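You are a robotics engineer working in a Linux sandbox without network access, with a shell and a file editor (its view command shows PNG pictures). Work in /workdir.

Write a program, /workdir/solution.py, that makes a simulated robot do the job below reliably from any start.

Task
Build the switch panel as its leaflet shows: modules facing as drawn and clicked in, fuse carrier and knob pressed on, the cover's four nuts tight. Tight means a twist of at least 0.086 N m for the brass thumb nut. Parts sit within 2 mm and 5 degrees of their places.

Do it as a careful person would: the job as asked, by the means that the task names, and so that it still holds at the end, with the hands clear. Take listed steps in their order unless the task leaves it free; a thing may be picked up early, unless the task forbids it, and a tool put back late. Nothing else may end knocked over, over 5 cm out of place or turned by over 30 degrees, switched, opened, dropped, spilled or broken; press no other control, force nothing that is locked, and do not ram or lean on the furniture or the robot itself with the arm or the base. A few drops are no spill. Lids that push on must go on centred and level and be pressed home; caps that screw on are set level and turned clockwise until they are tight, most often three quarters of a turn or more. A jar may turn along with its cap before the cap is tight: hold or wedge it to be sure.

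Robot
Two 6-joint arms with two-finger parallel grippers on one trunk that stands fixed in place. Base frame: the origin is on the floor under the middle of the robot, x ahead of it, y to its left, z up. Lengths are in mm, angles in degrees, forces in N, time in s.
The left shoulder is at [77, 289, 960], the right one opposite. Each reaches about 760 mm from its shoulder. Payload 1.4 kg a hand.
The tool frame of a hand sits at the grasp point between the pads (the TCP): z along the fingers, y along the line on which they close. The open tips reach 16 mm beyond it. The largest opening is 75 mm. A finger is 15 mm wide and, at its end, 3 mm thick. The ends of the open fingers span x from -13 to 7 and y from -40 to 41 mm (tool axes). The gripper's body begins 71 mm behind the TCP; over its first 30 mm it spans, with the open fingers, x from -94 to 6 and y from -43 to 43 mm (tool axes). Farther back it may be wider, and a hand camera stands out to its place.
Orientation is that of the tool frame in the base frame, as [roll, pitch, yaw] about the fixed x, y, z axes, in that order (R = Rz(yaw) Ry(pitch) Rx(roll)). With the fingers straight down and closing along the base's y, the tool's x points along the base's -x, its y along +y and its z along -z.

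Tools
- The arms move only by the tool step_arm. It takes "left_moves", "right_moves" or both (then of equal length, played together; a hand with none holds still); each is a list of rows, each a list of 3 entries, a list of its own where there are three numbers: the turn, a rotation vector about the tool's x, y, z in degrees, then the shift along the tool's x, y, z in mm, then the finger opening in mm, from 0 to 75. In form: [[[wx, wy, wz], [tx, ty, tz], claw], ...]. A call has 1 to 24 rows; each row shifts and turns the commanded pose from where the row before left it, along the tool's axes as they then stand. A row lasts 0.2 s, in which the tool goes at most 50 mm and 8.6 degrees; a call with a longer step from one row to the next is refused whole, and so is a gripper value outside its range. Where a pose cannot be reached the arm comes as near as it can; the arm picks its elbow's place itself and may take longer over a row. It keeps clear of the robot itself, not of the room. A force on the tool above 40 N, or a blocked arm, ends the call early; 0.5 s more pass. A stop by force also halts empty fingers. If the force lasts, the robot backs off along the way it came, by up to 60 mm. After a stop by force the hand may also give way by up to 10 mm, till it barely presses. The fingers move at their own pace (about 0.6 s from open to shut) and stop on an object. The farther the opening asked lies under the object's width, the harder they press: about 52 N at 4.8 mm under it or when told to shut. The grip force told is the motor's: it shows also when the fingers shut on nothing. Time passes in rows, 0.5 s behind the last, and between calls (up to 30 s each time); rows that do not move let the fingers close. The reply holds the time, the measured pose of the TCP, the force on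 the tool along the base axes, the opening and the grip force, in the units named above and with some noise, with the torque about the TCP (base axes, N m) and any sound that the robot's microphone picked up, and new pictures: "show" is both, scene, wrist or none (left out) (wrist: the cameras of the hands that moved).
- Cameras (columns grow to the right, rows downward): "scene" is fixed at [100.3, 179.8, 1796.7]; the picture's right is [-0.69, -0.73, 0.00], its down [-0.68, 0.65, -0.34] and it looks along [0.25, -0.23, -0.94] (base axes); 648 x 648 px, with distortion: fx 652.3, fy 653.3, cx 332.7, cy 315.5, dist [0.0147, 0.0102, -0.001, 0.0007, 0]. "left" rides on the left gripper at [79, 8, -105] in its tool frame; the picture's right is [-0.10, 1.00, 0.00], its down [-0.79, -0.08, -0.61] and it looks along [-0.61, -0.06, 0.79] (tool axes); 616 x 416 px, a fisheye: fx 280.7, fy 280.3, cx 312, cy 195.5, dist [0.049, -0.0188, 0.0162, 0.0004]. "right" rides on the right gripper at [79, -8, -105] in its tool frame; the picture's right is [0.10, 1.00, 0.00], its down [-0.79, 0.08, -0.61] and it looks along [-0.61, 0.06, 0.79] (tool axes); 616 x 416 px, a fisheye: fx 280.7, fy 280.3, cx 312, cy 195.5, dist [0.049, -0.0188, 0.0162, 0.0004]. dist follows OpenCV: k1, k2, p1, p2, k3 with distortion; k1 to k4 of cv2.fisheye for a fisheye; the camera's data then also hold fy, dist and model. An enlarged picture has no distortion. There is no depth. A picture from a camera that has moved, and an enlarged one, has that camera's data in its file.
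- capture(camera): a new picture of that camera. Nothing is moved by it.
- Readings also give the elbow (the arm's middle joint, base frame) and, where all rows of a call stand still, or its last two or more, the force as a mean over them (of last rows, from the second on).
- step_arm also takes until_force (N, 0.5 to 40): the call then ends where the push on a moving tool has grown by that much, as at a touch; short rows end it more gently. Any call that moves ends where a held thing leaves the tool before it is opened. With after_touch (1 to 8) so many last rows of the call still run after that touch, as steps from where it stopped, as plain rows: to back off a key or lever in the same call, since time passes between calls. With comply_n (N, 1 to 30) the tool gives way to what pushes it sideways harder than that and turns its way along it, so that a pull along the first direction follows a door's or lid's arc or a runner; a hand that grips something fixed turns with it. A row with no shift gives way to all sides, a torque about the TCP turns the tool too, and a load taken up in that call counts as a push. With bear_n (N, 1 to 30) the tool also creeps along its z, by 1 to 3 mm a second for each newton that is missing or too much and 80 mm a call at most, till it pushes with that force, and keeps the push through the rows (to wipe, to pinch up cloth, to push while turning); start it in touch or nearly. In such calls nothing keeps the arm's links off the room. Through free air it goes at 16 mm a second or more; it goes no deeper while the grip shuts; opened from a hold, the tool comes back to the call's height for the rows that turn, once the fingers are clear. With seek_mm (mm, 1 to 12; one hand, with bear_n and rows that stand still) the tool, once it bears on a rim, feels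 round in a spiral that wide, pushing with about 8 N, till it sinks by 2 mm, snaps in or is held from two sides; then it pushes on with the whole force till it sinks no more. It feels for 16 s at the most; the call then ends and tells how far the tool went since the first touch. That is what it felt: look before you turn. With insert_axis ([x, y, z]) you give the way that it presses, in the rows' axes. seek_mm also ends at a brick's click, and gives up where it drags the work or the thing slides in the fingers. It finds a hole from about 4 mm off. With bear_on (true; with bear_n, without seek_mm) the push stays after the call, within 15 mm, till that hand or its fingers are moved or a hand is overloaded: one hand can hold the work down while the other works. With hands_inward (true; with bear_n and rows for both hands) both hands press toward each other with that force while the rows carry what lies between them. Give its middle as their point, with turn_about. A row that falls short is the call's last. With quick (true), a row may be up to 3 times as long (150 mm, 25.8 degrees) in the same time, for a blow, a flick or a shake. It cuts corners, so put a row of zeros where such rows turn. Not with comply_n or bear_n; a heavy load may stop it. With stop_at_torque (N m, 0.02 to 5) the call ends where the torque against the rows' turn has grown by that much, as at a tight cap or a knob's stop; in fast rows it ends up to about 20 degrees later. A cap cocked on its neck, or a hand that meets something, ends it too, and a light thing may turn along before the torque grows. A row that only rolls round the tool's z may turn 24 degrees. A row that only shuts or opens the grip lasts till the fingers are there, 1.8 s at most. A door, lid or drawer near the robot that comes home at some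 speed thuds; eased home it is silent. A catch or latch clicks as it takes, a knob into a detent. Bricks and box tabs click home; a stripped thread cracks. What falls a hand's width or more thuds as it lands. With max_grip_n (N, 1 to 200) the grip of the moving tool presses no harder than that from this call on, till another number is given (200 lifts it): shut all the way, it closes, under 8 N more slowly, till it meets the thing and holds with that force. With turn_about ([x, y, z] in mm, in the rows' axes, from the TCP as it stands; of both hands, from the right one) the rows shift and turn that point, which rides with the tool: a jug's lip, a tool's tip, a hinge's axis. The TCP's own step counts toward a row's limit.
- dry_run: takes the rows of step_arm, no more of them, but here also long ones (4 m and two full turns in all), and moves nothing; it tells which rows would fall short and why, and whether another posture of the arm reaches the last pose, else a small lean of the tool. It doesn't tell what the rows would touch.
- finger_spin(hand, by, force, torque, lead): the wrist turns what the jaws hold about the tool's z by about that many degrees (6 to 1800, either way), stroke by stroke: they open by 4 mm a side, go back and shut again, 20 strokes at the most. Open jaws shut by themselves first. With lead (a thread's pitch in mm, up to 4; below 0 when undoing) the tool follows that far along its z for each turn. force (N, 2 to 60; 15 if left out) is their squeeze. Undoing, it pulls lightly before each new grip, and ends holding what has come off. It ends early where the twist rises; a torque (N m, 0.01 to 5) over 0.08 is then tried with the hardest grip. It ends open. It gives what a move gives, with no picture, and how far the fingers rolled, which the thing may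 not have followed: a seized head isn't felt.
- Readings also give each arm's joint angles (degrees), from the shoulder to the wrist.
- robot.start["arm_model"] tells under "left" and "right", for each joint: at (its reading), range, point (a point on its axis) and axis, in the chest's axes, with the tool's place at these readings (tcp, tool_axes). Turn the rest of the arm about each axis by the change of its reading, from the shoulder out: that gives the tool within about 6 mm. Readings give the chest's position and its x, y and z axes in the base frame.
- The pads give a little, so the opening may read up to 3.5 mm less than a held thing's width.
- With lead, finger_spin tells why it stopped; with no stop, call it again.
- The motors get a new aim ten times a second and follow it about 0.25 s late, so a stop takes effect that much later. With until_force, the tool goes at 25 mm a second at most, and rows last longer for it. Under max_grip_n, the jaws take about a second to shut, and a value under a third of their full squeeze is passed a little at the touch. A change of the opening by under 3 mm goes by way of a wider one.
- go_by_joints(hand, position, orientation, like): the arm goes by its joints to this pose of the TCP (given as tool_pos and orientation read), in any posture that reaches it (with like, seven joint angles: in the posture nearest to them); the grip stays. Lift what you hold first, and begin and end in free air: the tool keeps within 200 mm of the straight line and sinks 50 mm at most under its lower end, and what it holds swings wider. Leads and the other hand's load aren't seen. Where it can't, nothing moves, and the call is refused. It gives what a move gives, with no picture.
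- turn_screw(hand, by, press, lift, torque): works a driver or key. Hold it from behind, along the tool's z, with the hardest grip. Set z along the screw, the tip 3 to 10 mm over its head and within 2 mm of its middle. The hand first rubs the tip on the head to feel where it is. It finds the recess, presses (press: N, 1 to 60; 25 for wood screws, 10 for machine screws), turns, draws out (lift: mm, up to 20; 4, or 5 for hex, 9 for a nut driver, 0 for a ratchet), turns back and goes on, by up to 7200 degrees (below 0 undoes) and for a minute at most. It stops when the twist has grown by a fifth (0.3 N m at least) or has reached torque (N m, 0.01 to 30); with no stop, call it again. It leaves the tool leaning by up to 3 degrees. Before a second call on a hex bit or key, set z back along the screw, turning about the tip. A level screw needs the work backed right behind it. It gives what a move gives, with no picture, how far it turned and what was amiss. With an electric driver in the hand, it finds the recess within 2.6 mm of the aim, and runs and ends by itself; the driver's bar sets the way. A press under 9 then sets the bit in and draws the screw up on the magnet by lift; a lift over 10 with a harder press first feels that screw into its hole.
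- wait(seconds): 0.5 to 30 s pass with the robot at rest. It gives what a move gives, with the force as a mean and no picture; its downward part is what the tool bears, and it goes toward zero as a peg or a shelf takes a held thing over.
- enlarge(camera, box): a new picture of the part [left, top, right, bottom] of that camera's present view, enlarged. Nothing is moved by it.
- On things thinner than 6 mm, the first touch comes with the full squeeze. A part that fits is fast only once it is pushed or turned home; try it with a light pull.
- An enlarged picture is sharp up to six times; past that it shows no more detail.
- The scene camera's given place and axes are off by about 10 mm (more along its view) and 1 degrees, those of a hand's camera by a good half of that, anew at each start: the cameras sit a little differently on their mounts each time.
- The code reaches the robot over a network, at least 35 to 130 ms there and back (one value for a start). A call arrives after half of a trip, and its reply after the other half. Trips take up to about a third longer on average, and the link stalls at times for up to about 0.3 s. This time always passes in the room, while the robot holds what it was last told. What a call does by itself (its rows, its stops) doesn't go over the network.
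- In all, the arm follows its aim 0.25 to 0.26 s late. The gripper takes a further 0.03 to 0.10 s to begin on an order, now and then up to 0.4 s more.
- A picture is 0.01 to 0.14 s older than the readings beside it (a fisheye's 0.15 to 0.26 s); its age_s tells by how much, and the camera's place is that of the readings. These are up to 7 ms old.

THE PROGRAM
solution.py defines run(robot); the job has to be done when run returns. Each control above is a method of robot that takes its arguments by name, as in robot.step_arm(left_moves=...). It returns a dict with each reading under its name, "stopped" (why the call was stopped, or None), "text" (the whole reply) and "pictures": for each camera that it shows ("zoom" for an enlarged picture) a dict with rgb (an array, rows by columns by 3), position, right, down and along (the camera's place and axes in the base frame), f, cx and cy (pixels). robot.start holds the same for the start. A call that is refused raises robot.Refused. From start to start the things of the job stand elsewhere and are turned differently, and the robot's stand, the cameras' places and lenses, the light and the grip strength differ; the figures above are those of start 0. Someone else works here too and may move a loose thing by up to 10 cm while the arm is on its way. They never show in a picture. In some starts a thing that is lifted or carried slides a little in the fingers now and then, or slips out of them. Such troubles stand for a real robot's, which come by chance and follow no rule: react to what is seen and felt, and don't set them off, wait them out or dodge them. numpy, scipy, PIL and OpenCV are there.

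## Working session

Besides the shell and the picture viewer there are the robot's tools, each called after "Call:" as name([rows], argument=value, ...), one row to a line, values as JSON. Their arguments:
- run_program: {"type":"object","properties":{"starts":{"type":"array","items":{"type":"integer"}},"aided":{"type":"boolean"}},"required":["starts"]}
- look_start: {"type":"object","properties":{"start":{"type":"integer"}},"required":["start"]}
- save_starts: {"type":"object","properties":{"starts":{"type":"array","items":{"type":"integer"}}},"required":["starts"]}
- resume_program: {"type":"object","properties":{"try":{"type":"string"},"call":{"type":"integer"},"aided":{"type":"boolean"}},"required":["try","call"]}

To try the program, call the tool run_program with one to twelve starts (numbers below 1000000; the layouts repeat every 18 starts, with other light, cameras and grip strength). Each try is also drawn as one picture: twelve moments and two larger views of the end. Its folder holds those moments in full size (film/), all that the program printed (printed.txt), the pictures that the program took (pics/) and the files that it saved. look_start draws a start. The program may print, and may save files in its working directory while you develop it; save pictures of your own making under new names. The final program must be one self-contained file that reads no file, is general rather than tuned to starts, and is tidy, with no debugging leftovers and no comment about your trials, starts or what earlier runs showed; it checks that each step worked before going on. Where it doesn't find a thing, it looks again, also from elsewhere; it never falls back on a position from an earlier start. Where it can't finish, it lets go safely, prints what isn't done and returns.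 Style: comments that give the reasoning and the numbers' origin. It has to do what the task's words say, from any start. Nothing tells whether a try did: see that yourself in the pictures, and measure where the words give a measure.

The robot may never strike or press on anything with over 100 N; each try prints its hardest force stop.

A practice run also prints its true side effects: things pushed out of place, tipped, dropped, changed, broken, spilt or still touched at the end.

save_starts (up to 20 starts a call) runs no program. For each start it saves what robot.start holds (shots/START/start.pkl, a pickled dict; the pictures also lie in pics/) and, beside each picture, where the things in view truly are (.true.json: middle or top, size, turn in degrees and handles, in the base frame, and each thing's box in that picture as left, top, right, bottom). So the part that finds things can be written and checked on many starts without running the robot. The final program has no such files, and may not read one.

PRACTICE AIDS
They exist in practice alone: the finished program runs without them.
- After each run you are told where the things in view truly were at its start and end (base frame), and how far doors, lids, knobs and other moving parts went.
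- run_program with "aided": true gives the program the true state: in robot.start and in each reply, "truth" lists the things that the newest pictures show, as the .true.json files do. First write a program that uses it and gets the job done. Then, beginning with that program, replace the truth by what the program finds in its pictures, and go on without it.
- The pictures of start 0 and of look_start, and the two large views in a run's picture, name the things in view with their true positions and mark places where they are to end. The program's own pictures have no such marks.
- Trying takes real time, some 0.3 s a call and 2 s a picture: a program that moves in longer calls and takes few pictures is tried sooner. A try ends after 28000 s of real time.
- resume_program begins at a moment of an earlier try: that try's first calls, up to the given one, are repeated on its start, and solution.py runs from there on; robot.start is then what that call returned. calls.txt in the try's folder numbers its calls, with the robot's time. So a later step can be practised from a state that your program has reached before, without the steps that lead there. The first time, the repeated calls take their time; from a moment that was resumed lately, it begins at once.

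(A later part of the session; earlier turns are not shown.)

```bash
cd /workdir/dev; cat src/e_scene.py src/h_look.py
```

```text
# ----------------------------------------------------------------------------------------------
# What is where: one Kalman filter for the arms' reading errors and the poses of all things
# ----------------------------------------------------------------------------------------------

def carry(T):
    """Turns a small twist in some axes into the same motion in the axes that lie at T in them."""
    R, (x, y, z) = T[:3, :3].T, np.radians(T[:3, 3])
    return np.block([[R, R @ [[0, z, -y], [-z, 0, x], [y, -x, 0]]], [np.zeros((3, 3)), R]])


class Hand(Arm):
    """An arm with a model of how its true pose differs from its readings."""

    # For each joint: a fixed offset, a part that changes with the posture, the play, and the sag
    # under the hand's weight. Then the shoulder's place and the camera's seat on the hand.
    OFFSET, WANDER, SLACK, SAG, STAND, SEAT = (slice(a, b) for a, b in itertools.pairwise((0, 6, 12, 18, 24, 27, 33)))
    SPREAD = np.r_[1.5, 1.5, 1.5, 3.5, 2.5, 2.5, 0.2, 0.2, 0.2, 0.45, 0.35, 0.4, 0.4 * PLAY, 0, 0.7, 0.7, 1.5, 1.5, 0,
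                   10, 10, 8, 4, 4, 7, 0.6, 0.6, 0.6]

    def __init__(self, robot, side, first):
        super().__init__(robot, side)
        self.states = np.arange(first, first + len(self.SPREAD))
        self.errors = np.zeros(len(self.SPREAD))
        self.errors[self.SLACK] = PLAY
        self.lens = Picture(robot.start["pictures"][side])
        self.mount = inv(forward(self.sign, self.q)) @ self.lens.told
        self.seen_at = self.q.copy()
        # The gripper's body, which fills this patch of every picture, is a neutral grey.
        self.grey = np.median(self.lens.rgb[330:400, 230:400].reshape(-1, 3), axis=0) + 4.0

    def bump(self, change):
        self.errors = self.errors + change

    def factors(self, q, sense):
        """What the four kinds of joint error are multiplied by at these readings."""
        weight = forward(self.sign, q + np.r_[np.zeros((1, 6)), 0.01 * np.eye(6)])[:, 2] @ [-44, 0, -120, 1]
        lever = (weight[0] - weight[1:]) / np.radians(0.01) / 300
        # The hand's weight takes up the play of a joint that it turns; else the link trails the motor.
        return np.array([np.ones(6), np.full(6, self.nearness(q)), np.clip(lever / 0.04 - sense, -1, 1), lever])

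    def nearness(self, q):
        return np.exp(-np.linalg.norm(q - self.seen_at) / 40)

    def joint_error(self, q, sense):
        return (self.factors(q, sense) * self.errors[:24].reshape(4, 6)).sum(0)

    @property
    def T(self):
        """The tool's true pose."""
        return shift(*self.errors[self.STAND]) @ forward(self.sign, self.q + self.joint_error(self.q, self.sense))

    @property
    def eye(self):
        """The camera's true pose in the tool's axes."""
        return self.mount @ untwist(self.errors[self.SEAT])

    def rough_reading(self, T):
        """The joint readings for true tool poses (any array of them), to within a degree."""
        return backward(self.sign, shift(*-self.errors[self.STAND]) @ T) - self.errors[self.OFFSET]

    def rough_links(self, q):
        return [shift(*self.errors[self.STAND]) @ T for T in links(self.sign, q + self.errors[self.OFFSET])]

    def reading(self, T, sense=0):
        q = self.rough_reading(T)
        if spare(q) < -1:
            raise Trouble(f"a pose is out of the {self.side} arm's reach")
        return q + self.errors[self.OFFSET] - self.joint_error(q, sense)

    def lower(self, T, within, lever=0.0, rise=16.0):
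        """Come down onto the pose T from above, each joint slowly and from a known side.

        Friction and play then act alike each time, so what one approach misses by, the next makes
        good. Joints that a descent hardly turns are given a run-up. It is near enough when no point
        up to lever from the tool is off by more than within.
        """
        run = self.reading(T) - self.reading(shift(z=rise) @ T)
        J = jacobian(self.sign, self.reading(T))
        way = np.where(run < 0, -1.0, 1.0)
        way[[0, 4, 5]] = 1, -np.sign(J[:3, 0] @ J[:3, 4]), 1  # so that the run-ups partly cancel
        run = way * np.maximum(np.abs(run), 2 * PLAY + 0.9)
        run[1] -= max(0.0, rise + J[2] @ run) / J[2, 1]
        goal = self.reading(T, way)
        for _ in range(3):
            self.follow([goal - left * run for left in (1, 1, 0.7, 0.42, 0.22, 0.09, 0.02, 0, 0)])
            if globals().get("VERBOSE"): log("  lower", (self.q - goal) * way, "lead", self.lead() * way, "run", run)  #DEV
            self.learn()
            if np.linalg.norm(J @ (self.q - goal) * [1, 1, 0.4, 0, 0, np.radians(lever)]) < within:
                break

    def slide(self, way, step=4.0):
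        """Move straight by this vector (base axes) from where the last move was to end."""
        T = shift(*self.errors[self.STAND]) @ forward(self.sign, self.goal + self.errors[self.OFFSET])
        shares = np.linspace(0, 1, 2 + int(np.linalg.norm(way) / step))[1:]
        self.follow([self.rough_reading(shift(*share * np.array(way)) @ T) for share in shares])

    @property
    def short(self):
        """How far (base axes) the tool stands from where the last move was to end."""
        return forward(self.sign, self.q)[:3, 3] - forward(self.sign, self.goal)[:3, 3]


class Thing:
    """Something with a pose T on its parent: a hand, another thing, or (None) the room."""

    def __init__(self, kind, states):
        self.kind, self.states = kind, states
        self.model = base_model() if kind == "base" else cover_model() if kind == "cover" else part_model(kind)
        self.local, self.parent, self.known = np.eye(4), None, False

    def bump(self, change):
        self.local = self.local @ untwist(change)

    @property
    def T(self):
        return self.local if self.parent is None else self.parent.T @ self.local


class Scene:
    # What a picture cannot tell however sharp it is: the models are only so exact.
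    FLOOR = np.diag([0.1, 0.1, 0.25, 0.25, 0.25, 0.1]) ** 2

    def __init__(self, robot):
        size = len(Hand.SPREAD)
        self.hands = [Hand(robot, "right", 0), Hand(robot, "left", size)]
        kinds = ["base", "cover"] + [kind for kind, _, _ in LEAFLET] + ["knob", "carrier"] + ["nut"] * len(STUDS)
        self.things = [Thing(kind, 2 * size + 6 * k + np.arange(6)) for k, kind in enumerate(kinds)]
        self.base, self.cover = self.things[:2]
        self.P = np.diag(np.r_[Hand.SPREAD, Hand.SPREAD, np.zeros(6 * len(kinds))] ** 2)

    @property
    def known(self):
        return [thing for thing in self.things if thing.known]

    def held(self, hand):
        return next((thing for thing in self.known if thing.parent is hand), None)

    def put(self, thing, T, parent, spread):
        """Start afresh with a thing at pose T in the room."""
        thing.parent, thing.local, thing.known = parent, T if parent is None else inv(parent.T) @ T, True
        self.P[thing.states], self.P[:, thing.states] = 0, 0
        self.loosen(thing, spread)

    def fix(self, thing, seat):
        """A thing that sits in its seat is a part of the base from now on."""
        self.base.model.add(thing.model, seat)
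        self.things.remove(thing)
        self.fixed = getattr(self, "fixed", []) + [(thing.kind, seat)]  #DEV

    def loosen(self, thing, spread):
        """The thing may have moved by this much (sideways, up, tilt, turn)."""
        R = np.kron(np.eye(2), thing.T[:3, :3])
        self.P[np.ix_(thing.states, thing.states)] += R.T @ np.diag(np.array(spread)[[0, 0, 1, 2, 2, 3]] ** 2.0) @ R

    def arrive(self, hand):
        """Before a picture: the part of the error that changes with the posture is partly forgotten."""
        moved = np.abs(hand.q - hand.seen_at).max() > 0.15
        kept, states = hand.nearness(hand.q) * (0.9 if moved else 0.99), hand.states[Hand.WANDER]
        hand.errors[Hand.WANDER] *= kept
        self.P[states] *= kept
        self.P[:, states] *= kept
        self.P[states, states] += (1 - kept ** 2) * Hand.SPREAD[Hand.WANDER] ** 2
        hand.seen_at = hand.q.copy()

    def expect(self, hand, thing):
        """The thing's pose in the hand's camera (None: the hand's own), and its change with each state."""
        H, local = np.zeros((6, len(self.P))), np.eye(4)
        while isinstance(thing, Thing):
            H[:, thing.states] = carry(local)
            local, thing = thing.local @ local, thing.parent or "room"
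        if thing == "room":
            tool, factors = hand.T, hand.factors(hand.q, hand.sense)
            J = np.kron(np.eye(2), tool[:3, :3].T) @ jacobian(hand.sign, hand.q + hand.joint_error(hand.q, hand.sense))
            H[:, hand.states[Hand.STAND]] = -carry(local)[:, :3]
            local = inv(tool) @ local
            H[:, hand.states[:24]] = -np.tile(carry(local) @ J, 4) * factors.ravel()
        T = inv(hand.eye) @ local
        H[:, hand.states[Hand.SEAT]] = -carry(T)
        return T, H

    def doubt(self, H):
        return H @ self.P @ H.T + self.FLOOR

    def absorb(self, hand, thing, fit, limit=30.0):
        """Take in a fit, unless it is too far (chi squared over limit) from what was expected."""
        total = np.zeros(len(self.P))
        for round_ in range(3):
            T, H = self.expect(hand, thing)
            S = self.doubt(H)
            gain = np.linalg.inv(fit.info @ S + np.eye(6))
            pull = gain @ (fit.info @ (twist(inv(T) @ fit.T) + H @ total) + fit.gradient)
            fit.chi = getattr(fit, "chi", pull @ S @ pull)  #DEV
            if round_ == 0 and pull @ S @ pull > limit:
                return False
            change = self.P @ H.T @ pull - total
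            total += change
            for owner in self.hands + self.things:
                owner.bump(change[owner.states])
        PH = self.P @ H.T
        self.P = self.P - PH @ gain @ fit.info @ PH.T
        self.P = (self.P + self.P.T) / 2
        return True


class View:
    """A picture from a hand's camera, with what is known of the scene."""

    def __init__(self, scene, hand, data):
        self.scene, self.hand, self.picture = scene, hand, Picture(data)
        self.fingers, self.body = hand_models(hand.width)
        scene.arrive(hand)

    @property
    def camera(self):
        return self.hand.T @ self.hand.eye

    def screens(self, but=None, near=None):
        """The solids that may hide a thing or a place, in the camera's axes, a little larger than life."""
        solids = [moved_solid(inv(self.hand.eye), planes, 1.2) for planes in self.body.solids]
        seen_from = inv(self.camera)
        near, size = (near, 35) if but is None else (but.T[:3, 3], but.model.radius)
        for thing in self.scene.known:
            if thing is not but and np.linalg.norm(thing.T[:3, 3] - near) < thing.model.radius + size + 60:
                # What a thing rests on, or what rests on it, hides it only with its true size.
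                margin = -0.5 if but is not None and (but.parent is thing or thing.parent is but) else 0.8
                solids += [moved_solid(seen_from @ thing.T, planes, margin) for planes in thing.model.solids]
        return solids

    def in_sight(self, points):
        """Which of these points lie in the picture, not behind the hand, and not at too flat a slant."""
        X = apply(inv(self.camera), points)
        free = self.picture.inside(self.picture.project(X), 8) & (unit(self.camera[:3, 3] - points)[:, 2] > 0.3)
        for planes in self.body.solids:
            free &= ~hidden(X, np.zeros(3), moved_solid(inv(self.hand.eye), planes, 2.0))
        return free

    def shows(self, thing):
        """The share of a thing that is in sight."""
        return self.in_sight(apply(thing.T, thing.model.edges["point"][::5])).mean()

    def clear_at(self, point):
        """Whether a part at this point would show whole, and steeply enough to read its marks."""
        return self.in_sight(at(circle(74, *point[:2], 10), point[2] + 5)).all() and unit(self.camera[:3, 3] - point)[2] > 0.6

    def fit(self, thing, guess=None):
        """Fit a thing (None: the fingers), searching as far as its place is in doubt, or round a guess."""
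        model, screens = (self.fingers, ()) if thing is None else (thing.model, self.screens(thing))
        prior, H = self.scene.expect(self.hand, thing)
        S = self.scene.doubt(H)
        T, spread = (prior, 2.5 * np.sqrt(np.diag(S))) if guess is None else (inv(self.camera) @ guess, np.repeat([20, 6], 3))
        reach, swing = spread[:3].max(), np.radians(spread[3:].max()) * min(model.radius, 100)
        starts = [T]
        if reach + swing > 6:
            # The fingers are slid across the view at several depths, other things over the table.
            if thing is None:
                axes, poses = np.eye(3)[:2], [shift(*unit(T[:3, 3]) * depth) @ T for depth in np.linspace(-reach, reach, 7)]
            else:
                axes = self.camera[:2, :3]
                count = 1 + 2 * int(min(swing / max(1.5, reach / 7), 8))
                poses = [T @ pose(from_rotvec(thing.T[2, :3] * angle))
                         for angle in (np.arange(count) - count // 2) * 2 * spread[3:].max() / count]
            starts = [found for _, found in scan(model, poses, self.picture, axes, max(reach, 6), screens, 3)] or starts
        far = np.clip((reach + swing) / (1 if starts[0] is T else 4), 2, 8)
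        fits = [fit_edges(model, start, self.picture, 4 * S, screens, np.geomspace(far, 0.6, 3 + int(far / 3)), prior) for start in starts]
        return max(fits, key=lambda fit: fit.share)

    def track(self, thing, least=0.55):
        """Refine a thing's pose, and with it the arm's; tells whether it was found."""
        fit = self.fit(thing)
        before = self.scene.expect(self.hand, thing)[0]  #DEV
        found = fit.share > least and fit.count >= 20 and self.scene.absorb(self.hand, thing, fit)
        track_log(self, thing, fit, before, found)  #DEV
        return found
# ----------------------------------------------------------------------------------------------
# Moving about and looking
# ----------------------------------------------------------------------------------------------

class Lookout:
    """Moves the hands through free air and keeps the scene up to date from their pictures."""

    def __init__(self, robot):
        self.robot, self.scene, self.room = robot, Scene(robot), Room()
        self.planner = Mover(self.scene, self.room)
        self.base, self.cover = self.scene.base, self.scene.cover
        self.right, self.left = self.scene.hands
        self.parked = set()

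    def travel(self, hand, T, pace=1.0):
        """Bring a hand to pose T; the other one makes room."""
        for other in self.scene.hands:
            if other is not hand:
                self.park(other)
        self.go(hand, hand.reading(T), pace)

    def go(self, hand, q, pace=1.0):
        self.parked.discard(hand)
        if not hand.in_step:
            hand.fall_in_step()
        hand.follow(self.planner.route(hand, q, hand.claw), pace)
        hand.fall_in_step()

    def park(self, hand):
        if hand not in self.parked:
            self.go(hand, backward(hand.sign, parking(hand)))
            self.parked.add(hand)

    def look(self, hand, points=None, margin=15.0):
        """A picture at rest: the whole view, or an enlarged one of these points and a margin (mm)."""
        hand.note(self.robot.wait(seconds=0.5))
        if points is None:
            return View(self.scene, hand, self.robot.capture(camera=hand.side)["pictures"][hand.side])
        X = apply(inv(hand.T @ hand.eye), np.reshape(points, (-1, 3)))
        uv, size = hand.lens.project(X), np.array(hand.lens.rgb.shape[1::-1])
        # Beyond six times, enlarging brings out nothing more.
        side = np.clip(np.ptp(uv, axis=0).max() + 2 * margin * hand.lens.f[0] / np.linalg.norm(X, axis=1).min(), size[0] / 6, 400)
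        corner = np.clip((uv.min(0) + uv.max(0) - side) / 2, 0, size - side)
        reply = self.robot.enlarge(camera=hand.side, box=np.r_[corner, corner + side].round().astype(int).tolist())
        return View(self.scene, hand, reply["pictures"]["zoom"])

    def look_at(self, hand, point, **how):
        """A whole view with the point in it, or None if the hand has no such view."""
        T = self.planner.viewpoint(hand, np.r_[point[:2], TABLE + 20], **how)
        if T is None:
            return None
        self.travel(hand, T)
        return self.look(hand)

    def nearer(self, point):
        """The hands, the one whose shoulder is nearer to the point first."""
        return sorted(self.scene.hands, key=lambda hand: hand.sign * point[1])

    def check_fingers(self, hand):
        """See where the fingers lie in the picture: that tells how the camera sits on the hand."""
        tips = [(x, y * (hand.width / 2 + 10), z) for x, z in ((5, FINGER_TIP), (-30, -12), (5, -20)) for y in (-1, 1)]
        return self.look(hand, apply(hand.T, tips), 12).track(None, 0.7)

    def bearings(self, view):
        """Put the arm's model right from all that shows in a whole view; notes which parts are gone."""
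        if self.base.known and view.shows(self.base) > 0.25 and not view.track(self.base, 0.6):
            self.scene.loosen(self.base, (20, 0, 0, 5))  # it stands loose on the table
            if not view.track(self.base, 0.7):
                find_large(view, self.base)
        table = colours(view.picture.smooth, view.hand.grey)["table"]
        things = [thing for thing in self.scene.known if thing is not self.base and thing.parent is None]
        for thing in sorted(things, key=lambda thing: np.linalg.norm((thing.T - view.camera)[:3, 3]))[:7]:
            if view.shows(thing) > 0.7 and not view.track(thing, 0.7):
                mask = silhouette(view, [(thing.model, thing.T)])
                if (table * mask).sum() > 0.7 * mask.sum():
                    log("gone", thing.kind, thing.T[:2, 3])  #DEV
                    thing.known = False

    def calibrate(self):
        """Find the base, and learn each arm's errors by looking at it from several sides."""
        for hand in (self.left, self.right):
            self.park(hand)
            hand.set_claw(75)
        for hand in self.scene.hands:
            if not any(self.check_fingers(hand) for _ in range(2)):
                log("fingers not found")  #DEV
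        for hand in self.scene.hands:
            seen, guess = 0, np.array([400.0, 30.0])  # the base stands between the arms
            for turned in (0, 70, -40, 30, 0, -70):
                view = self.look_at(hand, self.base.T[:2, 3] if self.base.known else guess, turned=turned * hand.sign)
                if view is not None:
                    seen += find_large(view, self.base)
                    self.room.learn(view)
                    guess = self.room.corner + [165, -450]  # in front of the leaflet
                    log("calib", hand.side, turned, seen, self.room.corner, twist(self.base.T))  #DEV
                if seen == 3:
                    break
        if not self.base.known:
            raise Trouble("the base was not found")

    def take_stock(self, view, near, within):
        """Identify the strange patches that a whole view shows clearly; gives those that it doesn't."""
        unclear = []
        for point in sorted(blobs(view, self.room), key=lambda point: np.linalg.norm(point[:2] - near[:2])):
            missing = [thing for thing in self.scene.things if not thing.known and thing.kind not in DRAWINGS]
            if not missing or any(np.linalg.norm((thing.T[:3, 3] - point)[:2]) < 22 for thing in self.scene.known):
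                continue
            if np.linalg.norm(point[:2] - near[:2]) > within or not view.clear_at(point):
                unclear.append(point)
                continue
            close = self.look(view.hand, point, 50)
            results = identify(close, point, dict.fromkeys(thing.kind for thing in missing))
            log("ident", point[:2], [(k, round(float(s), 2)) for s, k, _ in results[:2]], results[0][2].why if results else "")  #DEV
            if not results or results[0][0] < max([0.5] + [score + 0.1 for score, _, _ in results[1:2]]):
                unclear.append(point)
                continue
            _, kind, fit = results[0]
            thing, T = next(thing for thing in missing if thing.kind == kind), close.camera @ fit.T
            self.scene.put(thing, flat(*T[:2, 3], TABLE, yaw_of(T)), None, (12, 0.1, 0.1, 10))
            thing.known = self.scene.absorb(view.hand, thing, fit)
        return unclear

    def search(self, wanted, first=()):
        """Look at the given places and then all over the table till the wanted things are known."""
        sweep = [self.room.corner + offset for offset in
                 ((200, -130), (170, -290), (60, -470), (110, -650), (110, -830), (320, -830), (320, -700), (330, -130))]
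        for turned in (0, 50, -50):
            places, visited = [np.array(place[:2]) for place in list(first) + sweep], []
            while places and not all(thing.known for thing in wanted):
                place = places.pop(0)
                hand = self.nearer(place)[0]
                view = self.look_at(hand, place, turned=turned)
                if view is None:
                    continue
                visited.append(place)
                self.bearings(view)
                if not self.cover.known:
                    find_large(view, self.cover)
                self.room.learn(view)
                for point in self.take_stock(view, place, 190):
                    if self.room.holds(point, 15) and all(np.linalg.norm(point[:2] - other) > 45 for other in places + visited):
                        places.append(point[:2])
        missing = [thing.kind for thing in wanted if not thing.known]
        if missing:
            raise Trouble("not found: " + ", ".join(missing))
```

```bash
cd /workdir/dev; cat src/i_handle.py src/j_job.py src/g_take.py
```

```text
# ----------------------------------------------------------------------------------------------
# Picking things up, setting them down, and fitting them
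# ----------------------------------------------------------------------------------------------

class Handler(Lookout):
    def sight(self, hand, things, points, margin=20.0):
        """Put these things right from one close picture of the points."""
        view = self.look(hand, None if np.ptp(points, axis=0).max() > 200 else points, margin)
        for thing in things:
            if not view.track(thing):
                self.scene.loosen(thing, (4, 4, 6, 6) if thing.parent else (4, 0, 0, 3))
                if not view.track(thing, 0.65):
                    raise Trouble(f"the {thing.kind} is not where it should be")

    def align(self, hand, goal, things, points, within, lever=0.0):
        """Lower the tool to the pose goal() till a picture shows that it stands there.

        Gives how much higher it stands than it should.
        """
        for attempt in range(6):
            hand.lower(goal(), within, lever)
            self.sight(hand, things, points())
            miss, swing = hand.T[:3, 3] - goal()[:3, 3], np.radians(yaw_of(hand.T @ inv(goal())))
            log("align", miss, rotvec(hand.T[:3, :3] @ goal()[:3, :3].T), "short", hand.short)  #DEV
            if np.linalg.norm([*miss[:2], lever * swing]) < within * (1 + attempt / 4) and abs(miss[2]) < 3:
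                return miss[2] - hand.short[2]
        raise Trouble(f"the {hand.side} hand does not come to rest where it should")

    def pick(self, move):
        hand, thing = move.hand, move.thing
        drop = thing.model.height + 4 - GRIPS[thing.kind][0]
        hand.set_claw(move.opening)
        self.travel(hand, standoff(thing.T @ move.reach))
        self.scene.loosen(thing, (1.5, 0, 0, 1.5))
        self.sight(hand, [thing], corners_of(thing), 35)
        high = self.align(hand, lambda: shift(z=drop) @ thing.T @ move.reach, [thing], lambda: corners_of(thing), 2.5)
        hand.slide((0, 0, -drop - high))
        hand.set_claw(0)
        log("shut", hand.width, hand.squeeze, hand.short)  #DEV
        if abs(hand.width + 1 - move.width) > 3:  # the pads give by about a millimetre
            raise Trouble(f"the fingers did not close on the {thing.kind}")
        self.scene.put(thing, thing.T @ move.reach @ inv(move.grasp), hand, (1.5, 1, 2, 3))
        hand.slide((0, 0, 30))
        self.sight(hand, [thing], corners_of(thing))
        log("held", twist(move.grasp @ thing.local))  #DEV

    def let_go(self, hand, parent, spread, rise):
        thing = self.scene.held(hand)
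        hand.set_claw(hand.width + 1 + (LOOSE / 2 if thing is self.cover else LOOSE))  # the rockers' keys are near
        self.scene.put(thing, thing.T, parent, spread)
        hand.slide((0, 0, rise))

    def set_down(self, hand, T):
        """Stand the held thing on the table at the pose T."""
        thing = self.scene.held(hand)
        self.travel(hand, standoff(T @ inv(thing.local)))
        self.scene.loosen(thing, (0.3, 0.3, 0.5, 0.5))
        view = self.look(hand)
        self.bearings(view)
        self.sight(hand, [thing], corners_of(thing))
        hand.lower(shift(z=12) @ T @ inv(thing.local), 3)
        hand.slide((0, 0, -15))  # the arm is so soft that 3 mm too far make only 2 N
        self.let_go(hand, None, (0, 0, 0, 0), 30)
        self.scene.put(thing, flat(*T[:2, 3], TABLE, yaw_of(T)), None, (4, 0.1, 0.1, 4))
        self.sight(hand, [thing], corners_of(thing))

    def with_panel(self, thing):
        return list(dict.fromkeys([self.cover] * (self.cover.parent is self.base) + [self.base, thing]))

    def bring(self, hand, seat, hover, within):
        """Hold a thing over its seat on the base; gives its height over the seat."""
        thing = self.scene.held(hand)

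        def points():
            self.scene.loosen(thing, (0.2, 0.2, 0.3, 0.3))
            return np.r_[corners_of(thing), corners_of(thing, self.base.T @ seat)]

        return hover + self.align(hand, lambda: shift(z=hover) @ self.base.T @ seat @ inv(thing.local), self.with_panel(thing), points, within, thing.model.radius * 0.8 * bool(SYMMETRY[thing.kind]))

    def approach(self, hand, seat, hover):
        thing = self.scene.held(hand)
        self.travel(hand, shift(z=hover + 20) @ self.base.T @ seat @ inv(thing.local))
        self.scene.loosen(thing, (0.5, 0.5, 1, 1))
        view = self.look(hand)
        self.bearings(view)
        view.track(thing)

    def offset(self, hand, thing, seat):
        """Where a picture shows a thing to be, in the axes of its seat."""
        self.scene.loosen(thing, (0.4, 1, 1, 1))
        self.scene.loosen(self.base, (0.5, 0, 0, 0.2))
        self.sight(hand, self.with_panel(thing), corners_of(thing), 25)
        log("offset", twist(inv(self.base.T @ seat) @ thing.T), "short", hand.short, hand.force, *truth_rel(self, thing.kind, thing.T[:3, 3])[3:7])  #DEV
        return inv(self.base.T @ seat) @ thing.T

    def set_in(self, hand, seat, hover, depth, within):
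        """Lower the held thing into its seat till it is depth short of home, and let it go."""
        thing = self.scene.held(hand)
        self.approach(hand, seat, hover)
        for _ in range(4):
            hand.slide((0, 0, depth - self.bring(hand, seat, hover, within)))
            if self.offset(hand, thing, seat)[2, 3] < ENTRY[thing.kind] - 3.5:
                return self.let_go(hand, self.base, (0.5, 5, 2, 1), 22)
            hand.slide((0, 0, hover - depth))
        raise Trouble(f"the {thing.kind} does not go in")

    def press(self, hand, thing, seat):
        """Press a thing home with the fingertips."""
        top, opening = PRESS[thing.kind]
        R = hand.T[:3, :3]
        across = abs((R.T @ (self.base.T @ seat)[:3, 0])[1]) > 0.7
        hand.set_claw(opening[int(across)])
        for force, gap in ((12, 1.0), (18, 1.5), (24, 1.5)):
            self.offset(hand, thing, seat)
            high = self.align(hand, lambda: tip_pose(R, *apply(thing.T, (0, 0, top + 7))), [self.base, thing], lambda: corners_of(thing), 2.5)
            hand.slide((0, 0, -7 - high - (inv(self.base.T @ seat) @ thing.T)[2, 3]))
            hand.push(-force * UP)
            hand.push(0 * UP)
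            hand.slide((0, 0, 22))
            self.scene.put(thing, self.base.T @ seat, self.base, (0.3, 3, 1, 1))
            if self.offset(hand, thing, seat)[2, 3] < gap:
                return
        raise Trouble(f"the {thing.kind} does not go home")


ENTRY = {**{kind: BODY for kind in WIDTH}, "knob": 9.0, "carrier": 9.0}
PRESS = {"fuse base": (FLANGE, (34, 12)), "lamp": (33, (4, 4)), "rocker": (33.2, (4, 4)), "dimmer": (FLANGE, (24, 24)),
         "usb": (FLANGE, (24, 24)), "socket": (FLANGE, (30, 30)), "knob": (15.2, (6, 6)), "carrier": (22, (4, 4))}
class Job(Handler):
    def fetch(self, kind, seat, depth):
        """Get a thing of this kind into a hand that can bring it to the seat; gives hand and seat."""
        for _ in range(3):
            things = [thing for thing in self.scene.things if thing.kind == kind]
            if not any(thing.known for thing in things):
                self.search(things[:1], [things[0].T[:2, 3]])
            move, direct = self.planner.plan([thing for thing in things if thing.known], self.base.T @ seat, depth)
            log("PLAN", kind, move.hand.side, round(move.cost, 1), "lean", round(tilt_of(move.grasp @ pose(DOWN))), "odd", twist(inv(move.grasp) @ move.reach).round(), move.thing.T[:2, 3], "" if direct else move.target[:2, 3])  #DEV
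            seat_turned = inv(self.base.T) @ move.target
            self.pick(move)
            if direct:
                return move.hand, seat_turned
            self.set_down(move.hand, move.target)
        raise Trouble(f"no hand can bring the {kind} to its place")

    def fit_module(self, kind, x, y):
        hand, seat = self.fetch(kind, shift(x, y, DECK - BODY), 13.5)
        thing = self.scene.held(hand)
        self.set_in(hand, seat, 37, 8, 0.9)
        self.press(hand, thing, seat)
        self.scene.fix(thing, seat)

    def stroke(self, hand, seat, grasp, start, end, pace=1.0, **options):
        """Turn the tool about a stud from one angle to another."""
        angles = np.linspace(start, end, 2 + int(abs(end - start) / (7.5 * pace)))
        hand.follow([hand.reading(self.base.T @ seat @ flat(0, 0, 0, angle) @ grasp) for angle in angles], pace, **options)
# ----------------------------------------------------------------------------------------------
# Planning: how to take a thing so that it can be put where it belongs
# ----------------------------------------------------------------------------------------------

# For each kind: the height down to which the fingers reach, and its size there in x and y.
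GRIPS = {**{kind: (BODY + 3.5, width, LENGTH) for kind, width in WIDTH.items()},
         "carrier": (13.0, 16.0, 32.0), "knob": (5.0, 23.8, 23.8), "nut": (4.0, 19.0, 19.0), "cover": (0.8, 0.0, COVER_BAR)}
LEANS = np.arange(-30, 56, 5)  # beyond these the gripper's body or the camera would come down to the table
LOOSE = 7.0  # the fingers open this much to let go


def tip_pose(R, x, y, z):
    """The tool's pose with the fingertips' lowest corner at height z and their middle over (x, y)."""
    lowest = min((R @ [edge, 0, FINGER_TIP])[2] for edge in (FINGER_SLICES[0][1], FINGER_FRONT))
    return pose(R, np.r_[([x, y, 0] - R @ [0.3, 0, 13.0])[:2], z - lowest])


def standoff(T):
    """Where the tool waits before it comes down to the pose T."""
    return shift(z=25) @ T @ shift(z=-45)


@functools.cache
def grasps(kind, inset=0):
    """Tool poses in a thing's axes (heading by lean); for each heading the thing's size between the
    pads and across them. With an inset the fingers stay that far short of the thing's middle."""
    low, *sizes = GRIPS[kind]
    # The camera has to see the ends of the cover's windows; a nut needs room to roll along the pads.
    inset += {"cover": 25, "nut": 2}.get(kind, 0)
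    headings = np.arange(0, 360, 180 if kind == "cover" else 90 if SYMMETRY[kind] else 15)
    poses = [[flat(0, 0, 0, heading) @ tip_pose(turn("y", -lean) @ DOWN, -inset, 0, low) for lean in LEANS]
             for heading in headings]
    return (np.array(poses), *np.array([sizes[::-1] if heading % 180 == 0 else sizes for heading in headings]).T)


def opening_for(width, skew=0, aside=0):
    """Wide enough to pass a thing by 8 mm on either side."""
    return np.minimum(75, (width + 22 * np.sin(np.radians(abs(skew)))) / np.cos(np.radians(skew)) + 16 + 2 * abs(aside))


@dataclasses.dataclass
class Move:
    """A hand takes a thing and brings it to the target pose.

    The tool's pose in the thing's axes is reach while the fingers are open, and grasp once they have
    shut and so pushed the thing straight.
    """
    cost: float
    hand: Hand
    thing: Thing
    reach: np.ndarray
    opening: float
    grasp: np.ndarray
    width: float
    target: np.ndarray


class Mover(Planner):
    def grasp_costs(self, hand, thing, T, openings, depth=0.0, inset=0, aside=0):
        """The cost of each grasp on a thing at pose T, which is let go that depth short of it."""
        poses, boxes = T @ grasps(thing.kind, inset)[0] @ shift(y=aside), self.obstacles(hand, thing)
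        cost = np.full(poses.shape[:2], np.inf)
        for opening in set(openings) - {0}:
            low = shift(z=depth) @ poses[openings == opening]
            cost[openings == opening] = self.costs(hand, [low, shift(z=30) @ low, standoff(low)], opening, boxes)
        return cost

    def pick_costs(self, hand, thing):
        """The cost of each grasp where the thing lies, and the variant (skew, inset, aside) that it takes.

        Next to a wall or at the end of the reach, the fingers may come askew, short of the middle, or
        with the thing nearer to one of them.
        """
        _, widths, lengths = grasps(thing.kind)
        costs, variants = [], []
        for aside, skew, inset in itertools.product((0, -7, 7), (0, -15, 15, -30, 30), (0, 8)):
            if (costs and thing.kind not in (*WIDTH, "carrier")) or (aside and np.min(costs) < 5):
                break
            on_face = (inset + widths / 2 * np.tan(np.radians(abs(skew))) + 4.5 <= lengths / 2) | (not costs)
            openings = opening_for(widths, skew, aside) * on_face
            costs.append(self.grasp_costs(hand, thing, thing.T @ flat(0, 0, 0, skew), openings, 0, inset, aside)
                         + abs(skew) / 12 + inset / 8 + abs(aside) / 4 + (LEANS / 50) ** 2)
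            variants.append((skew, inset, aside))
        return np.min(costs, 0), np.array(variants)[np.argmin(costs, 0)]

    def seat_costs(self, hand, thing, T, depth):
        """The cost of each grasp at the seat; the flatter the camera looks, the worse it judges."""
        cost = self.grasp_costs(hand, thing, T, grasps(thing.kind)[1] + LOOSE, depth)
        if thing.kind == "nut":
            cost += self.strokes(hand, thing, T)[0]
        return cost + np.where(LEANS > 40, np.inf, (LEANS / (15 if thing.kind == "cover" else 24)) ** 2)

    def strokes(self, hand, nut, T):
        """For each grasp on a nut at pose T: the cost and the angle of the best clockwise stroke from it."""
        poses, widths, _ = grasps(nut.kind)
        single, step = self.costs(hand, [T @ poses], opening_for(widths[0]), self.obstacles(hand, nut)), 360 // len(poses)
        angles = np.arange(0, 151, step)
        worst = np.maximum.accumulate([np.roll(single, angle // step, 0) for angle in angles])
        cost = worst[2:] + 300 / angles[2:, None, None]
        return cost.min(0), angles[2:][cost.argmin(0)]

    def best_move(self, hand, thing, picks, put, T, turns=None):
        """The cheapest grasp for picking up and for putting down at T, or at T after one of the turns."""
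        (pick, variants), step = picks, 360 // len(put)
        options = [(turned, pick + np.roll(put, -turned // step, 0)) for turned in turns or range(0, 360, SYMMETRY[thing.kind] or step)]
        turned, cost = min(options, key=lambda option: option[1].min())
        index = np.unravel_index(cost.argmin(), cost.shape)
        skew, inset, aside = variants[index]
        poses, widths, _ = grasps(thing.kind, inset)
        grasp, width = poses[index], widths[index[0]]
        return Move(cost.min(), hand, thing, flat(0, 0, 0, skew) @ grasp @ shift(y=aside), opening_for(width, skew, aside),
                    grasp, width, T @ flat(0, 0, 0, turned))

    def free_spots(self, thing, count=12):
        """Places on the table, spread apart, with room for a part and the fingers."""
        grid = np.stack(np.meshgrid(np.arange(200, 620, 15), np.arange(-470, 420, 15), [TABLE]), -1).reshape(-1, 3)
        room = np.where(self.room.on_table(*(grid[:, :2] - self.room.corner).T, 40), 70.0, 0)
        for other in self.scene.known:
            for T, half in boxes_of(other) * (other is not thing):
                room = np.minimum(room, np.linalg.norm(np.maximum(np.abs(apply(inv(T), grid)) - half, 0)[:, :2], axis=1))
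        reach = [np.linalg.norm(grid[:, :2] - [60, -300 * hand.sign], axis=1) for hand in self.scene.hands]
        liking, spots = room - 0.1 * np.max(reach, 0) - 0.5 * np.maximum(np.min(reach, 0) - 470, 0), []
        liking[room < 45] = -np.inf
        while len(spots) < count and np.isfinite(liking.max()):
            spots.append(grid[liking.argmax()])
            liking[np.linalg.norm(grid - spots[-1], axis=1) < 55] = -np.inf
        return spots

    def plan(self, things, T, depth):
        """The next move that brings one of these like things to the pose T, and whether it ends there.

        If no grasp suits both ends, the thing is first set down on the table, turned or nearer to the
        other hand, so that one does.
        """
        hands, kind = self.scene.hands, things[0].kind
        seats = {hand: self.seat_costs(hand, things[0], T, depth) for hand in hands}
        picks = {(hand, thing): self.pick_costs(hand, thing) for hand in hands for thing in things}
        best = min((self.best_move(hand, thing, pick, seats[hand], T) for (hand, thing), pick in picks.items()),
                   key=lambda move: move.cost)
        cost, direct, relay = best.cost, best, 2.5  # a move more costs about as much as a lean of 35 degrees
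        if kind == "cover" or cost < relay + 1:
            return best, True
        thing = min(things, key=lambda thing: min(picks[hand, thing][0].min() for hand in hands))
        widths = grasps(kind)[1]
        for spot, yaw in itertools.product(self.free_spots(thing), (0, 30, 60) if SYMMETRY[kind] else (0,)):
            there = flat(*spot, yaw)
            costs = {hand: self.grasp_costs(hand, thing, there, opening_for(widths)) + (LEANS / 50) ** 2 for hand in hands}
            for turned in range(0, 360, 360 // len(widths)):
                onward = min(self.best_move(hand, thing, (np.roll(costs[hand], -turned * len(widths) // 360, 0), 0 * picks[hand, thing][1]),
                                            seats[hand], T).cost for hand in hands)
                for hand in hands:
                    move = self.best_move(hand, thing, picks[hand, thing], costs[hand], there, [turned])
                    # With no way on from there, a place with more room may still be a step forward.
                    total = move.cost + relay + min(onward, 30 + np.linalg.norm(spot - T[:3, 3]) / 50)
                    if total < cost:
                        cost, best = total, move
        if not np.isfinite(cost):
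            raise Trouble(f"no hand can take the {kind}")
        return best, best is direct
```

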